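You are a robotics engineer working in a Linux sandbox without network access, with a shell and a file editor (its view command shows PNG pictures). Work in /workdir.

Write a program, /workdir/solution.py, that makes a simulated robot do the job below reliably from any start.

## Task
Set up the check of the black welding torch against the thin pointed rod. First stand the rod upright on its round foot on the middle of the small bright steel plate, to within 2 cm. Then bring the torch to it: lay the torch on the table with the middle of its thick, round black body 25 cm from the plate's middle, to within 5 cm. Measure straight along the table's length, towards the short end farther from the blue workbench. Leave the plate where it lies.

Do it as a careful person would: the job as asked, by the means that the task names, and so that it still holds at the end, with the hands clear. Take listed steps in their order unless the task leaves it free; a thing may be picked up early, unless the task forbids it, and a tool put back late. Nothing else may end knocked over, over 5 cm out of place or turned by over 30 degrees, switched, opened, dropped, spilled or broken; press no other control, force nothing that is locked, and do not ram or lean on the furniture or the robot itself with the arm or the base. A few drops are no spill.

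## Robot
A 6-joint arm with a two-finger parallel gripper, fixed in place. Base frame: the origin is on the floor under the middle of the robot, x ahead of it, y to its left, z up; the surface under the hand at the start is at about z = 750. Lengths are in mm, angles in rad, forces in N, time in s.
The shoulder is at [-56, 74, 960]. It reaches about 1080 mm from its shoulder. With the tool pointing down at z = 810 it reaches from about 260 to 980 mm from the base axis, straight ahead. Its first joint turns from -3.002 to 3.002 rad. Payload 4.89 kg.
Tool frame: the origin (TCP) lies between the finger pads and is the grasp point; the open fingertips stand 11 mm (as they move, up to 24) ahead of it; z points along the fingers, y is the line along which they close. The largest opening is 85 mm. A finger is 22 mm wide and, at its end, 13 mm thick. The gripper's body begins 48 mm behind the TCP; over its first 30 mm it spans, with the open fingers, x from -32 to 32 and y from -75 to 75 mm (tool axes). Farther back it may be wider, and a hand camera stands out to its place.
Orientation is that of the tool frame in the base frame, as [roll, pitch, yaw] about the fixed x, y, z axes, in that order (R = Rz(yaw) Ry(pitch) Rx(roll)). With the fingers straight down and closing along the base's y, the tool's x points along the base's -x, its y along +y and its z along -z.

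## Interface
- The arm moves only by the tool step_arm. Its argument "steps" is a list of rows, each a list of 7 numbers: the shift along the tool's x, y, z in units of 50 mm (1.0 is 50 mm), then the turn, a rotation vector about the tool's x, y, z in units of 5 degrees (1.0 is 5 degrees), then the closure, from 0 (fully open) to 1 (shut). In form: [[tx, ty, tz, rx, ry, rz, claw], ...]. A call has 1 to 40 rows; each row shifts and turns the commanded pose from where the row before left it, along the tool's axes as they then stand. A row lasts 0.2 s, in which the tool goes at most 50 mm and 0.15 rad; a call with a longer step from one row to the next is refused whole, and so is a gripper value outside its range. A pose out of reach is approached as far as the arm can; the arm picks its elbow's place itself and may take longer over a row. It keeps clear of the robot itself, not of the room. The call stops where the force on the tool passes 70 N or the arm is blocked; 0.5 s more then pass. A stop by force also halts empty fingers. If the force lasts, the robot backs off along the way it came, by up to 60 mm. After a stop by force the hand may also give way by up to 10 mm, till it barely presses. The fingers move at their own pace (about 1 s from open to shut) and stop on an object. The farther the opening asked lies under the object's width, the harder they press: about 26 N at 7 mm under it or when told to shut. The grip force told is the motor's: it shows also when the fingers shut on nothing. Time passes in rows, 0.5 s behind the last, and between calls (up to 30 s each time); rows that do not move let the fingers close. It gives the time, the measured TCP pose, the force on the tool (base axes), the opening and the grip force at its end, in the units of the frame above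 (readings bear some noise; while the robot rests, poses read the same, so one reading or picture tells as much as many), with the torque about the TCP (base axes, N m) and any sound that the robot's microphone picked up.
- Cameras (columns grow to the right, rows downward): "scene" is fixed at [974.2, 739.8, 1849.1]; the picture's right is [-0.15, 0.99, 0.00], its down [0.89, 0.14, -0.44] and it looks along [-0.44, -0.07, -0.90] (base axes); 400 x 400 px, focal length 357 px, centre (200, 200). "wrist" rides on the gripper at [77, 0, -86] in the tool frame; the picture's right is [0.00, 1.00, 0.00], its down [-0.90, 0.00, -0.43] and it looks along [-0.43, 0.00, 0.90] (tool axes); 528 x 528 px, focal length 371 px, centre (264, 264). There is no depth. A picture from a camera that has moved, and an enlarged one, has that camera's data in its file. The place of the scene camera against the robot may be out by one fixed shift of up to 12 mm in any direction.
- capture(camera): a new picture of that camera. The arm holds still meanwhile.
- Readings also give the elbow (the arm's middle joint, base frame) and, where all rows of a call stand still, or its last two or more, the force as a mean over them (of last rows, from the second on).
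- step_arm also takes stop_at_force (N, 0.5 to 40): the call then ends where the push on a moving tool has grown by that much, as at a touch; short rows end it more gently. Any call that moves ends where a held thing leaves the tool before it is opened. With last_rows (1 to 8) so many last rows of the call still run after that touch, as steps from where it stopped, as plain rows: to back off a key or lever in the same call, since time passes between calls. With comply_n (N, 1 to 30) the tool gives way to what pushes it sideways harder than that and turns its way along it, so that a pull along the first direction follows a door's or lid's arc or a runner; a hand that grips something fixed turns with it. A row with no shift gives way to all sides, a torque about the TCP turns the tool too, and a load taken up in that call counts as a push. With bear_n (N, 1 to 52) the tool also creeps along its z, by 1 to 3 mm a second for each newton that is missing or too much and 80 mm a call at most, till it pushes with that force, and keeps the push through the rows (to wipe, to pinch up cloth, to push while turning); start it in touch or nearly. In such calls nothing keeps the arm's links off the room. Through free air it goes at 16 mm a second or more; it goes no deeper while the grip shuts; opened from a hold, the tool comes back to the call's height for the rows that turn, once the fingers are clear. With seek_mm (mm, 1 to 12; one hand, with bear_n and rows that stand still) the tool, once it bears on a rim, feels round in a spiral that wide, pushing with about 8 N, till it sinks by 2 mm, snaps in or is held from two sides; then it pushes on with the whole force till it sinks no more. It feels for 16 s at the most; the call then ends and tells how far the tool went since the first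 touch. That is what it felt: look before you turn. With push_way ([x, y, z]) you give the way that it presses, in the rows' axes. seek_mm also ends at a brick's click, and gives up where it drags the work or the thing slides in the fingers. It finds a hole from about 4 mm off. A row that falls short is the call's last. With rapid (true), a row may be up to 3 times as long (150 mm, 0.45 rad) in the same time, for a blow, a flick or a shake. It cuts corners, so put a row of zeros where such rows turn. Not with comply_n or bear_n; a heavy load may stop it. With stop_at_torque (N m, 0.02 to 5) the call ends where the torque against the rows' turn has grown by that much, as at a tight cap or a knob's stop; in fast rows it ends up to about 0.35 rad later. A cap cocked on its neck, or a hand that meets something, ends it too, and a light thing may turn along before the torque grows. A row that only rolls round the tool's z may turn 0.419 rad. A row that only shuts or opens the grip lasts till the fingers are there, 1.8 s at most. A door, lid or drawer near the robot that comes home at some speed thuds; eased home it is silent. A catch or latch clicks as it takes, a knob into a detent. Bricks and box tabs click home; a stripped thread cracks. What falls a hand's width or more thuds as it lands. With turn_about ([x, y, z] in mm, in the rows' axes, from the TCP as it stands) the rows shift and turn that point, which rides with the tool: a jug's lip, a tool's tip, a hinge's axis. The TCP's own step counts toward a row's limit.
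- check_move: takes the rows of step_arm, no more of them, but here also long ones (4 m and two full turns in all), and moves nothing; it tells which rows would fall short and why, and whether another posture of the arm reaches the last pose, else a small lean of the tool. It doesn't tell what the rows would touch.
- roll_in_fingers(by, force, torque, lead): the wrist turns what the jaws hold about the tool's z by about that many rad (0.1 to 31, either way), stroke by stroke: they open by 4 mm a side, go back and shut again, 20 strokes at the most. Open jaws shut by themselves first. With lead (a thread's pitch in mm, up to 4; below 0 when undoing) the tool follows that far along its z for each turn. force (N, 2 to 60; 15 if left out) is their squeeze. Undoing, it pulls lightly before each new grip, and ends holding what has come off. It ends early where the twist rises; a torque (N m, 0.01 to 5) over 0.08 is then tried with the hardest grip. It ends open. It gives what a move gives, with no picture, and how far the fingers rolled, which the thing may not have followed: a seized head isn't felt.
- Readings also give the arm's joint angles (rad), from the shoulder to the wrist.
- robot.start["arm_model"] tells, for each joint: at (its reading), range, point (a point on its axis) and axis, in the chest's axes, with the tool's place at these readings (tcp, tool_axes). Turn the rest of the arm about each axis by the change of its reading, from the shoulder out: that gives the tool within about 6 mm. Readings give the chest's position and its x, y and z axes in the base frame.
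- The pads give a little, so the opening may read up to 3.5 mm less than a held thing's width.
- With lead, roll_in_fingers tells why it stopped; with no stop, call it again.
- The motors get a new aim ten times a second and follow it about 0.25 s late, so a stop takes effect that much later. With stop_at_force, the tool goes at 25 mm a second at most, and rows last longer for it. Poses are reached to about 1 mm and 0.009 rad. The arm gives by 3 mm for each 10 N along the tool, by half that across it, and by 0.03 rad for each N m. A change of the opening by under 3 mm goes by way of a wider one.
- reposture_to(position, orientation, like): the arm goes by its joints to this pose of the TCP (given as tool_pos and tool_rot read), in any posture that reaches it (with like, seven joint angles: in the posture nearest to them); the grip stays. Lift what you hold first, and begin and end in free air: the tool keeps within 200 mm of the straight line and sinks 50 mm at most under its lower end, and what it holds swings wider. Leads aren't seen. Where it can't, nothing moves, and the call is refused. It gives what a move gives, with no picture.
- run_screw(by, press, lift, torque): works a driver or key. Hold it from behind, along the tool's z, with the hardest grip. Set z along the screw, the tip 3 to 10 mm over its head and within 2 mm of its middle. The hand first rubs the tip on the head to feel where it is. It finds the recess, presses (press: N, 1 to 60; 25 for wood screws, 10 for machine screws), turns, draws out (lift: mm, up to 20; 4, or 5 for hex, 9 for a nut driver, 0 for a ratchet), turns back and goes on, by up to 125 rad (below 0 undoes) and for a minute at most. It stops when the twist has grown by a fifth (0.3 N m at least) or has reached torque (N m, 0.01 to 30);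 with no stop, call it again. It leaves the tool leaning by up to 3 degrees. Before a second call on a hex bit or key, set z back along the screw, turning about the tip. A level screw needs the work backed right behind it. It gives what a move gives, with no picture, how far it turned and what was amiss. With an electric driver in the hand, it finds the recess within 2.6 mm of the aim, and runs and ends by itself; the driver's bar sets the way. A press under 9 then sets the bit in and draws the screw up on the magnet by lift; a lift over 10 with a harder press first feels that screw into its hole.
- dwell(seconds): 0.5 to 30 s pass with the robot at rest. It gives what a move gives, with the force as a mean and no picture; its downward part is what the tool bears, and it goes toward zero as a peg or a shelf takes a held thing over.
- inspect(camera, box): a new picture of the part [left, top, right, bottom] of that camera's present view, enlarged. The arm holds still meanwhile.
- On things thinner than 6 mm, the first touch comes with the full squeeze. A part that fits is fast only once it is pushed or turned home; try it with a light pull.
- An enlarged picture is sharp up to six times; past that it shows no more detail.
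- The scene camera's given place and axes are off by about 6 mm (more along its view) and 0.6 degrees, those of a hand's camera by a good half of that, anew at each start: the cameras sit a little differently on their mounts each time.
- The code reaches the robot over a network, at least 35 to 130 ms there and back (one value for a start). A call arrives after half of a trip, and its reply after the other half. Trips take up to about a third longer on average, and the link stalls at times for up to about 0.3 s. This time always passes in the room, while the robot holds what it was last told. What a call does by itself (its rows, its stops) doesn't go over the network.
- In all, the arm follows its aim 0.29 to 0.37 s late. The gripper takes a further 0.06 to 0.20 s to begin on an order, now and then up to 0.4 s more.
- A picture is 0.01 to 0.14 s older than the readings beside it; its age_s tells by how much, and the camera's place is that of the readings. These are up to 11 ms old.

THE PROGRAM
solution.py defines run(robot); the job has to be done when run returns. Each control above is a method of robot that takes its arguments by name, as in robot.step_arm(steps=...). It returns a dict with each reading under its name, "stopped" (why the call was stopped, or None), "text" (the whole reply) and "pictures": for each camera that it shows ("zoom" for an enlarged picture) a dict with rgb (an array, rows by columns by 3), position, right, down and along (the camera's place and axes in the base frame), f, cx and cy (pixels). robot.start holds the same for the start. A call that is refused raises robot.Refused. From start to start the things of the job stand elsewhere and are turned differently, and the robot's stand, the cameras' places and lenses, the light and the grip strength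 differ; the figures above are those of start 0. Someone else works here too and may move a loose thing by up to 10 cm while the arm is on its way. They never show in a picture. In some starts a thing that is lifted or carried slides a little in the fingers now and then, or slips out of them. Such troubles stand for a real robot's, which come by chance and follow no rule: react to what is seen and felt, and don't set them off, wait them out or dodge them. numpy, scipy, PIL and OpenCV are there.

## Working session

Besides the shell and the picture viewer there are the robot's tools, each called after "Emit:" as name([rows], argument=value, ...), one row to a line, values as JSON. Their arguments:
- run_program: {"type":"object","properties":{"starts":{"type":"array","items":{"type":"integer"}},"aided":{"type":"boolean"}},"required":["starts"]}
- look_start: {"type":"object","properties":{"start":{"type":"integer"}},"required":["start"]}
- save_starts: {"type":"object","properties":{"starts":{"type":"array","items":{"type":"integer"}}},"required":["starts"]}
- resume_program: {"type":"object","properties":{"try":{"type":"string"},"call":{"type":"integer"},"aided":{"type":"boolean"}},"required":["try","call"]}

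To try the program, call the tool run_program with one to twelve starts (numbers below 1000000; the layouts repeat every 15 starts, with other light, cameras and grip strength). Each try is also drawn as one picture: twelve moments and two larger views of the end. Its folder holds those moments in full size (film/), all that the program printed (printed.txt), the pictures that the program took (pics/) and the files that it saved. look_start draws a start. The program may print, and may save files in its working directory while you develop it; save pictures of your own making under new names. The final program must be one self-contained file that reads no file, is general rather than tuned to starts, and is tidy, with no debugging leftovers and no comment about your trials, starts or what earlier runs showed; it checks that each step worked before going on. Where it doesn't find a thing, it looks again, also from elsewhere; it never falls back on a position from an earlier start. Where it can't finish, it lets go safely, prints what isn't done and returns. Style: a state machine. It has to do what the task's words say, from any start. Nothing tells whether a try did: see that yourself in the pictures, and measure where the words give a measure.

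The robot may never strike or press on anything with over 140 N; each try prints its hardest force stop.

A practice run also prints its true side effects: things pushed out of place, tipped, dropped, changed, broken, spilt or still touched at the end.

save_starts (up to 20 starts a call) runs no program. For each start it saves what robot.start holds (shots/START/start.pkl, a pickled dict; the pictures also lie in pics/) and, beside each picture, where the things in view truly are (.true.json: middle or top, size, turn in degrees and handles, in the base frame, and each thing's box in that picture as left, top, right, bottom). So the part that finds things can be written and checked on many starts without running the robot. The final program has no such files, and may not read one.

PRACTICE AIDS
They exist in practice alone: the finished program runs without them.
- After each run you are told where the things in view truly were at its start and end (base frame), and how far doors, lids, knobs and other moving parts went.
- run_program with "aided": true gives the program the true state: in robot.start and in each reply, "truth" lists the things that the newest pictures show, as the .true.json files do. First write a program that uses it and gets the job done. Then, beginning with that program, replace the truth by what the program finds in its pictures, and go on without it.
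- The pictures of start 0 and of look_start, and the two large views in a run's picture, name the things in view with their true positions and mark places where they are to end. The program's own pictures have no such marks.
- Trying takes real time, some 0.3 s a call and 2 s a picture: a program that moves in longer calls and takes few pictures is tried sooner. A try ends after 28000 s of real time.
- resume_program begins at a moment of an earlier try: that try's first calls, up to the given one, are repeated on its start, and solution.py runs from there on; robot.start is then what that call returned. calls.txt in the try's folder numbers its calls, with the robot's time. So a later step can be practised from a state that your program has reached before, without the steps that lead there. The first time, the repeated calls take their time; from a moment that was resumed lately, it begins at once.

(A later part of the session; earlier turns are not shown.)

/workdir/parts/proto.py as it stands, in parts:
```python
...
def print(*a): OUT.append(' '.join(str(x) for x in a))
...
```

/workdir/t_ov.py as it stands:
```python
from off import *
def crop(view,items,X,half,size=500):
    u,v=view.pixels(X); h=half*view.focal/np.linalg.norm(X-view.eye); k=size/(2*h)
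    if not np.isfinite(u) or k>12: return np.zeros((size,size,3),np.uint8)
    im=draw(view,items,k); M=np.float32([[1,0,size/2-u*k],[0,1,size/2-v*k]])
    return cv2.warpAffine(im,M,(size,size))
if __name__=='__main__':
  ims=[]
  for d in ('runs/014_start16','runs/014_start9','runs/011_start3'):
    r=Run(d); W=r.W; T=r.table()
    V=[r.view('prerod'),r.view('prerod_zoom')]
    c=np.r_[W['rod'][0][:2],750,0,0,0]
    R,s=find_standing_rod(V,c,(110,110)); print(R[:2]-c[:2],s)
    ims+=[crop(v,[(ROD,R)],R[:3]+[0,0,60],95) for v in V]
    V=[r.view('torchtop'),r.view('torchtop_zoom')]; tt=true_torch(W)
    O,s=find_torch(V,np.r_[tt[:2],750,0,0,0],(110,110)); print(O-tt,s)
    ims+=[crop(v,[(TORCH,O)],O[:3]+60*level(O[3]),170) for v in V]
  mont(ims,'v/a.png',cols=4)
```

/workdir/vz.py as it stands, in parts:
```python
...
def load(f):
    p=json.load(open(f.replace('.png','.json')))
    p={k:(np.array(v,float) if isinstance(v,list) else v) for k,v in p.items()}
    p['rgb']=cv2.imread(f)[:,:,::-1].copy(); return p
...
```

View /workdir/start0/pics/000_scene.png

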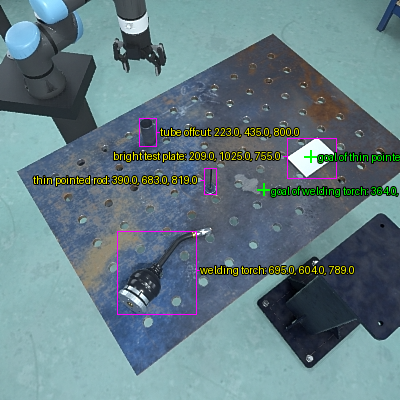

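```bash
cd /workdir && cat t_obj4.py t_obj3.py t_table2.py showlog.py mont.py; ls runs; ls runs/014_start9; cat runs/014_start9/calls.txt | head -70; python3 -c "
import pickle
s=pickle.load(open('runs/014_start9/start.pkl','rb'))
for k,v in s.items():
    if k not in ('pictures',): print(k, str(v)[:900])
"
```

```text
from t_ov import *
rng=np.random.default_rng(0); ims=[]
for d in RUNS[int(sys.argv[1])::2]:
    r=Run(d); out=[]
    for tag in ('prerod','rod50','rodplaced'):
        W=r.Ws[tag]; V=[r.view(t) for t in (tag,tag+'_zoom') if r.has(t)]
        c=np.r_[W['rod'][0]-[0,0,69],0,0,0]
        for VV in ([V,V[:1]] if len(V)>1 else [V]):
            p,s=find_standing_rod(VV,c+np.r_[rng.uniform(-50,50,2),0,0,0,0],(110,110))
            out.append(f'{np.linalg.norm((p-c)[:2]):.0f}/{s*100:.0f}')
        out.append('|')
    V=r.survey(); c=np.r_[r.W['rod'][0]-[0,0,69],0,0,0]; p,s=find_standing_rod(V,r.table(),TABLE.half-20); out.append(f'survey {np.linalg.norm((p-c)[:2]):.0f}/{s*100:.0f}')
    out.append('FALSE')
    for tag,where in (('rodlift','rod'),('preplate','plate'),('torchtop','torch')):
        W=r.Ws['prerod']; V=[r.view(t) for t in (tag,tag+'_zoom') if r.has(t)]
        c=np.r_[W[where][0][:2],750,0,0,0]
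        p,s=find_standing_rod(V,c,(110,110)); out.append(f'{s*100:.0f}')
    out.append('HELD')
    for tag in ('preplate','overplate'):
        W=r.Ws[tag]; V=[r.view(t) for t in (tag,tag+'_zoom') if r.has(t)]; g=r.arm.pose
        e=np.r_[g[:3]+6*hand_axes(g)[:,2]-105*UP,g[3],0,0]
        for VV in ([V,V[:1]] if len(V)>1 else [V]):
            p,s=find_held_rod(VV,e[:3]+105*UP,e[3]); mid=p[:3]+68.5*axes_of(p)[:,2]
            out.append(f"[{np.linalg.norm(mid-W['rod'][0]):.0f} {np.degrees(p[4]):.0f},{np.degrees(p[5]):.0f}({W['rod'][2]}) {s*100:.0f}]")
    print(d[5:].ljust(12),*out)
from off import *
rng=np.random.default_rng(0)
F={'rod':find_standing_rod,'plate':find_plate,'torch':find_torch}
for d in RUNS[int(sys.argv[1])::2]:
    r=Run(d); out=[]
    for tag,kind in (('prerod','rod'),('rod50','rod'),('preplate','plate'),('overplate','plate'),('rodplaced','plate'),('rodplaced','rod'),('torchtop','torch'),('torchpre','torch'),('end','torch')):
        W=r.Ws[tag]; V=[r.view(t) for t in (tag,tag+'_zoom') if r.has(t)]
        if kind=='rod': c=np.r_[W['rod'][0]-[0,0,69],0,0,0]
        if kind=='plate': c=np.r_[W['plate'][0]-[0,0,5],0,0,0]
        if kind=='torch': c=np.r_[true_torch(W)[:2],750,0,0,0]
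        for VV in ([V,V[:1]] if len(V)>1 else [V]):
            p,s=F[kind](VV,c+np.r_[rng.uniform(-50,50,2),0,0,0,0],(110,110))
            out.append(f'{np.linalg.norm((p-c)[:2]):.0f}/{s*100:.0f}')
        out.append('|')
    # false: look for things where they are not
    out.append('FALSE')
    for tag,kind,where in (('rodlift','rod','prerod'),('preplate','rod','plate'),('torchtop','rod','torch'),('prerod','torch','rod'),('rodplaced','torch','plate'),('torchtop','plate','torch')):
        W=r.Ws['prerod']; V=[r.view(t) for t in (tag,tag+'_zoom') if r.has(t)]
        c=np.r_[W[{'prerod':'rod'}.get(where,where)][0][:2],750,0,0,0]
        p,s=F[kind](V,c,(110,110)); out.append(f'{kind}{s*100:.0f}')
    print(d[5:].ljust(12),*out)
from off import *
import json
starts=[pickle.load(open(f'shots/{i}/start.pkl','rb')) for i in range(15)]
for i,st in enumerate(starts):
    W=truth_of(json.load(open(f'shots/{i}/pics/000_scene.true.json'))['things'])
    arm=Arm(Fake(st)); V=[View(st['pictures'][c],c,arm.balls(),np.zeros(6)) for c in ('scene','wrist')]
    out=[]
    for name,L,VV in (('both',[-.35,2,-.65],V),('scene',[-.35,2,-.65],V[:1]),('greenness',[-1.2,3,-1.8],V),('mix',[-1.2,3.4,-1.8],V),('G-R',[-1.5,2,-0.3],V)):
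        for v in V: v.layers['green']=np.where(v.open,np.log(v.rgb+8)@L,np.nan)
        poses = grid_poses(np.r_[0, 0, 750, 0, 0, 0], (1100, 1100), 50, np.radians(np.arange(0, 180, 5)))
        c=TABLE.likeliest(poses,VV,45,8); R=[TABLE.refine(p,VV,(44,44,0,.06,0,0),22) for p in c]
        good=[s for p,s in R if np.linalg.norm(p[:3]-W['top'][0])<80 and abs(wrap(2*(p[3]-W['top'][1])))<.2]
        bad=[s for p,s in R if not(np.linalg.norm(p[:3]-W['top'][0])<80 and abs(wrap(2*(p[3]-W['top'][1])))<.2)]
        out.append(f'{name} {max(good+[0]):.2f}/{max(bad):.2f}')
    print(i,*out)
import pickle,sys
from mont import *
L=pickle.load(open(sys.argv[1]+'/log.pkl','rb'))
sel=L if len(sys.argv)<3 else [l for l in L if l[0] in sys.argv[2:]]
mont([np.ascontiguousarray(l[1]['rgb'][:,:,::-1]) for l in sel],'v/a.png',cols=5 if len(sel)>9 else 4,size=400 if len(sel)>9 else 500,labels=[l[0] for l in sel])
import sys,cv2,numpy as np
def mont(files,out,cols=4,size=None,labels=None):
    ims=[cv2.imread(f) if isinstance(f,str) else f for f in files]
    if size: ims=[cv2.resize(i,(size,size),interpolation=cv2.INTER_CUBIC) for i in ims]
    for k,i in enumerate(ims):
        cv2.putText(i,str(labels[k] if labels else k),(5,20),0,0.7,(0,255,255),2)
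    while len(ims)%cols: ims.append(np.zeros_like(ims[0]))
    cv2.imwrite(out,np.vstack([np.hstack(ims[i:i+cols]) for i in range(0,len(ims),cols)]))
002_start1
003_start0
004_start5
005_start6
006_start12
007_start2
008_start0
009_start0
010_start0
010_start5
010_start8
011_start1
011_start2
011_start3
011_start4
011_start6
011_start7
012_start2
013_start2
014_start10
014_start11
014_start12
014_start13
014_start14
014_start15
014_start16
014_start9
cal.pkl
calls.txt
film
film.png
log.pkl
out.txt
pics
printed.txt
solution.py
start.pkl
1 2.8 s step_arm
2 2.8 s capture
3 2.9 s inspect
4 6.0 s step_arm
5 6.1 s capture
6 6.2 s inspect
7 8.1 s step_arm
8 8.2 s capture
9 10.7 s step_arm
10 10.8 s capture
11 10.8 s inspect
12 14.0 s step_arm
13 14.1 s capture
14 14.2 s inspect
15 17.8 s step_arm
16 17.9 s capture
17 17.9 s inspect
18 19.2 s step_arm
19 19.3 s capture
20 22.1 s step_arm
21 22.1 s capture
22 23.9 s step_arm
23 25.2 s dwell
24 27.4 s step_arm
25 28.7 s dwell
26 30.8 s step_arm
27 32.2 s dwell
28 32.2 s capture
29 32.3 s inspect
30 35.3 s step_arm
31 35.3 s capture
32 35.4 s inspect
33 37.6 s step_arm
34 37.6 s capture
35 37.7 s inspect
36 42.0 s step_arm
37 43.3 s dwell
38 44.9 s step_arm
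39 47.2 s step_arm
40 47.2 s capture
41 47.3 s inspect
42 51.7 s step_arm
43 51.8 s capture
44 51.8 s inspect
45 53.6 s step_arm
46 53.6 s capture
47 58.2 s step_arm
48 58.3 s capture
49 59.8 s step_arm
50 61.2 s dwell
51 63.5 s step_arm
52 64.8 s dwell
53 64.9 s capture
54 71.2 s step_arm
55 72.6 s dwell
56 72.7 s capture
57 72.7 s inspect
58 77.3 s step_arm
59 78.6 s dwell
60 79.8 s step_arm
61 81.1 s dwell
62 82.2 s step_arm
63 83.6 s dwell
64 86.8 s step_arm
65 89.0 s step_arm
66 90.8 s step_arm
67 90.9 s capture
68 91.1 s inspect
stopped None
text clock: 0.0
tool_pos: [326.3, 447.4, 1021.8]
tool_rot: [3.141, -0.002, -3.14]
wrist_force: [0.4, -0.5, 0.0]
ft_torque: [-0.01, -0.01, 0.02]
opening: 85.2
finger_force: 0.0
joint angles: [0.773, 0.072, 0.0, 1.81, 1.88, 1.571, 0.773]
elbow: [76.6, 24.5, 1380.9]
chest position: [-0.1, -0.1, 960.1]
chest axes: [[1.0, 0.0004, 0.0], [-0.0004, 1.0, 0.0], [0.0, 0.0, 1.0]]
clock 0.0
tool_pos [326.3, 447.4, 1021.8]
tool_rot [3.141, -0.002, -3.14]
wrist_force [0.4, -0.5, 0.0]
ft_torque [-0.01, -0.01, 0.02]
opening 85.2
finger_force 0.0
joint angles [0.773, 0.072, 0.0, 1.81, 1.88, 1.571, 0.773]
elbow [76.6, 24.5, 1380.9]
chest position [-0.1, -0.1, 960.1]
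chest axes [[1.0, 0.0004, 0.0], [-0.0004, 1.0, 0.0], [0.0, 0.0, 1.0]]
truth [{'name': 'thin pointed rod', 'centre': [384.0, 759.0, 819.0], 'size': [40.0, 40.0, 137.0], 'yaw': 77.0, 'tilt': 0, 'foot_top_z': [750.0, 887.0]}, {'name': 'bright test plate', 'centre': [248.0, 984.0, 755.0], 'size': [150.0, 100.0, 10.0], 'yaw': -45.0, 'tilt': 0, 'foot_top_z': [750.0, 760.0]}, {'name': 'welding torch', 'centre': [660.0, 569.0, 789.0], 'size': [214.0, 98.0, 328.0], 'yaw': 26.0, 'tilt': 92, 'foot_top_z': [709.0, 868.0]}, {'name': 'welding table top', 'top': [247.0, 672.0, 750.0], 'size': [1160.0, 760.0], 'yaw': -45.0}, {'name': 'tube offcut', 'centre': [140.0, 352.0, 800.0], 'size': [48.0, 46.0, 100.0], 'yaw': -45.0, 'tilt': 0, 'foot_top_z': [750.0, 850.0]}, {'name': 'gas nozzle', 'centre': [518.0, 647.0, 761.0], 'size': [20.0, 20.0, 52.0], 'yaw': 26.0, 'tilt': 92, 'foot_top_z': [748.0, 773.0]}]
arm_model {'at': [0.77336, 0.07121, 0.0, 1.81043, 1.88007, 1.56992, 0.77266], 'range': [[-2.96706, 2.96706], [-1.65806, 1.95477], [0.0, 0.0], [0.03491, 2.86234], [-1.15192, 4.76475], [-2.96706, 2.96706], [-3.05433, 3.05433]], 'point': [[60.0, 0.0, 0.0], [-36.4, 98.8, 0.0], [-36.4, 98.8, 0.0], [76.8, 26.1, 423.9], [343.8, 286.8, 304.0], [255.1, 377.7, 304.0], [326.5, 447.5, 203.9]], 'axis': [[0.0, 0.0, 1.0], [-0.6985, 0.7156, 0.0], [0.0, 0.0, 0.0], [-0.6985, 0.7156, 0.0], [0.6985, -0.7156, 0.0], [-0.7156, -0.6985, 0.0015], [-0.0017, -0.0005, -1.0]], 'slides': [False, False, False, False, False, False, False], 'tcp': [326.3, 447.4, 61.8], 'tool_axes': [[-1.0, -0.0007, 0.0017], [-0.0007, 1.0, -0.0005], [-0.0017, -0.0005, -1.0]]}
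```

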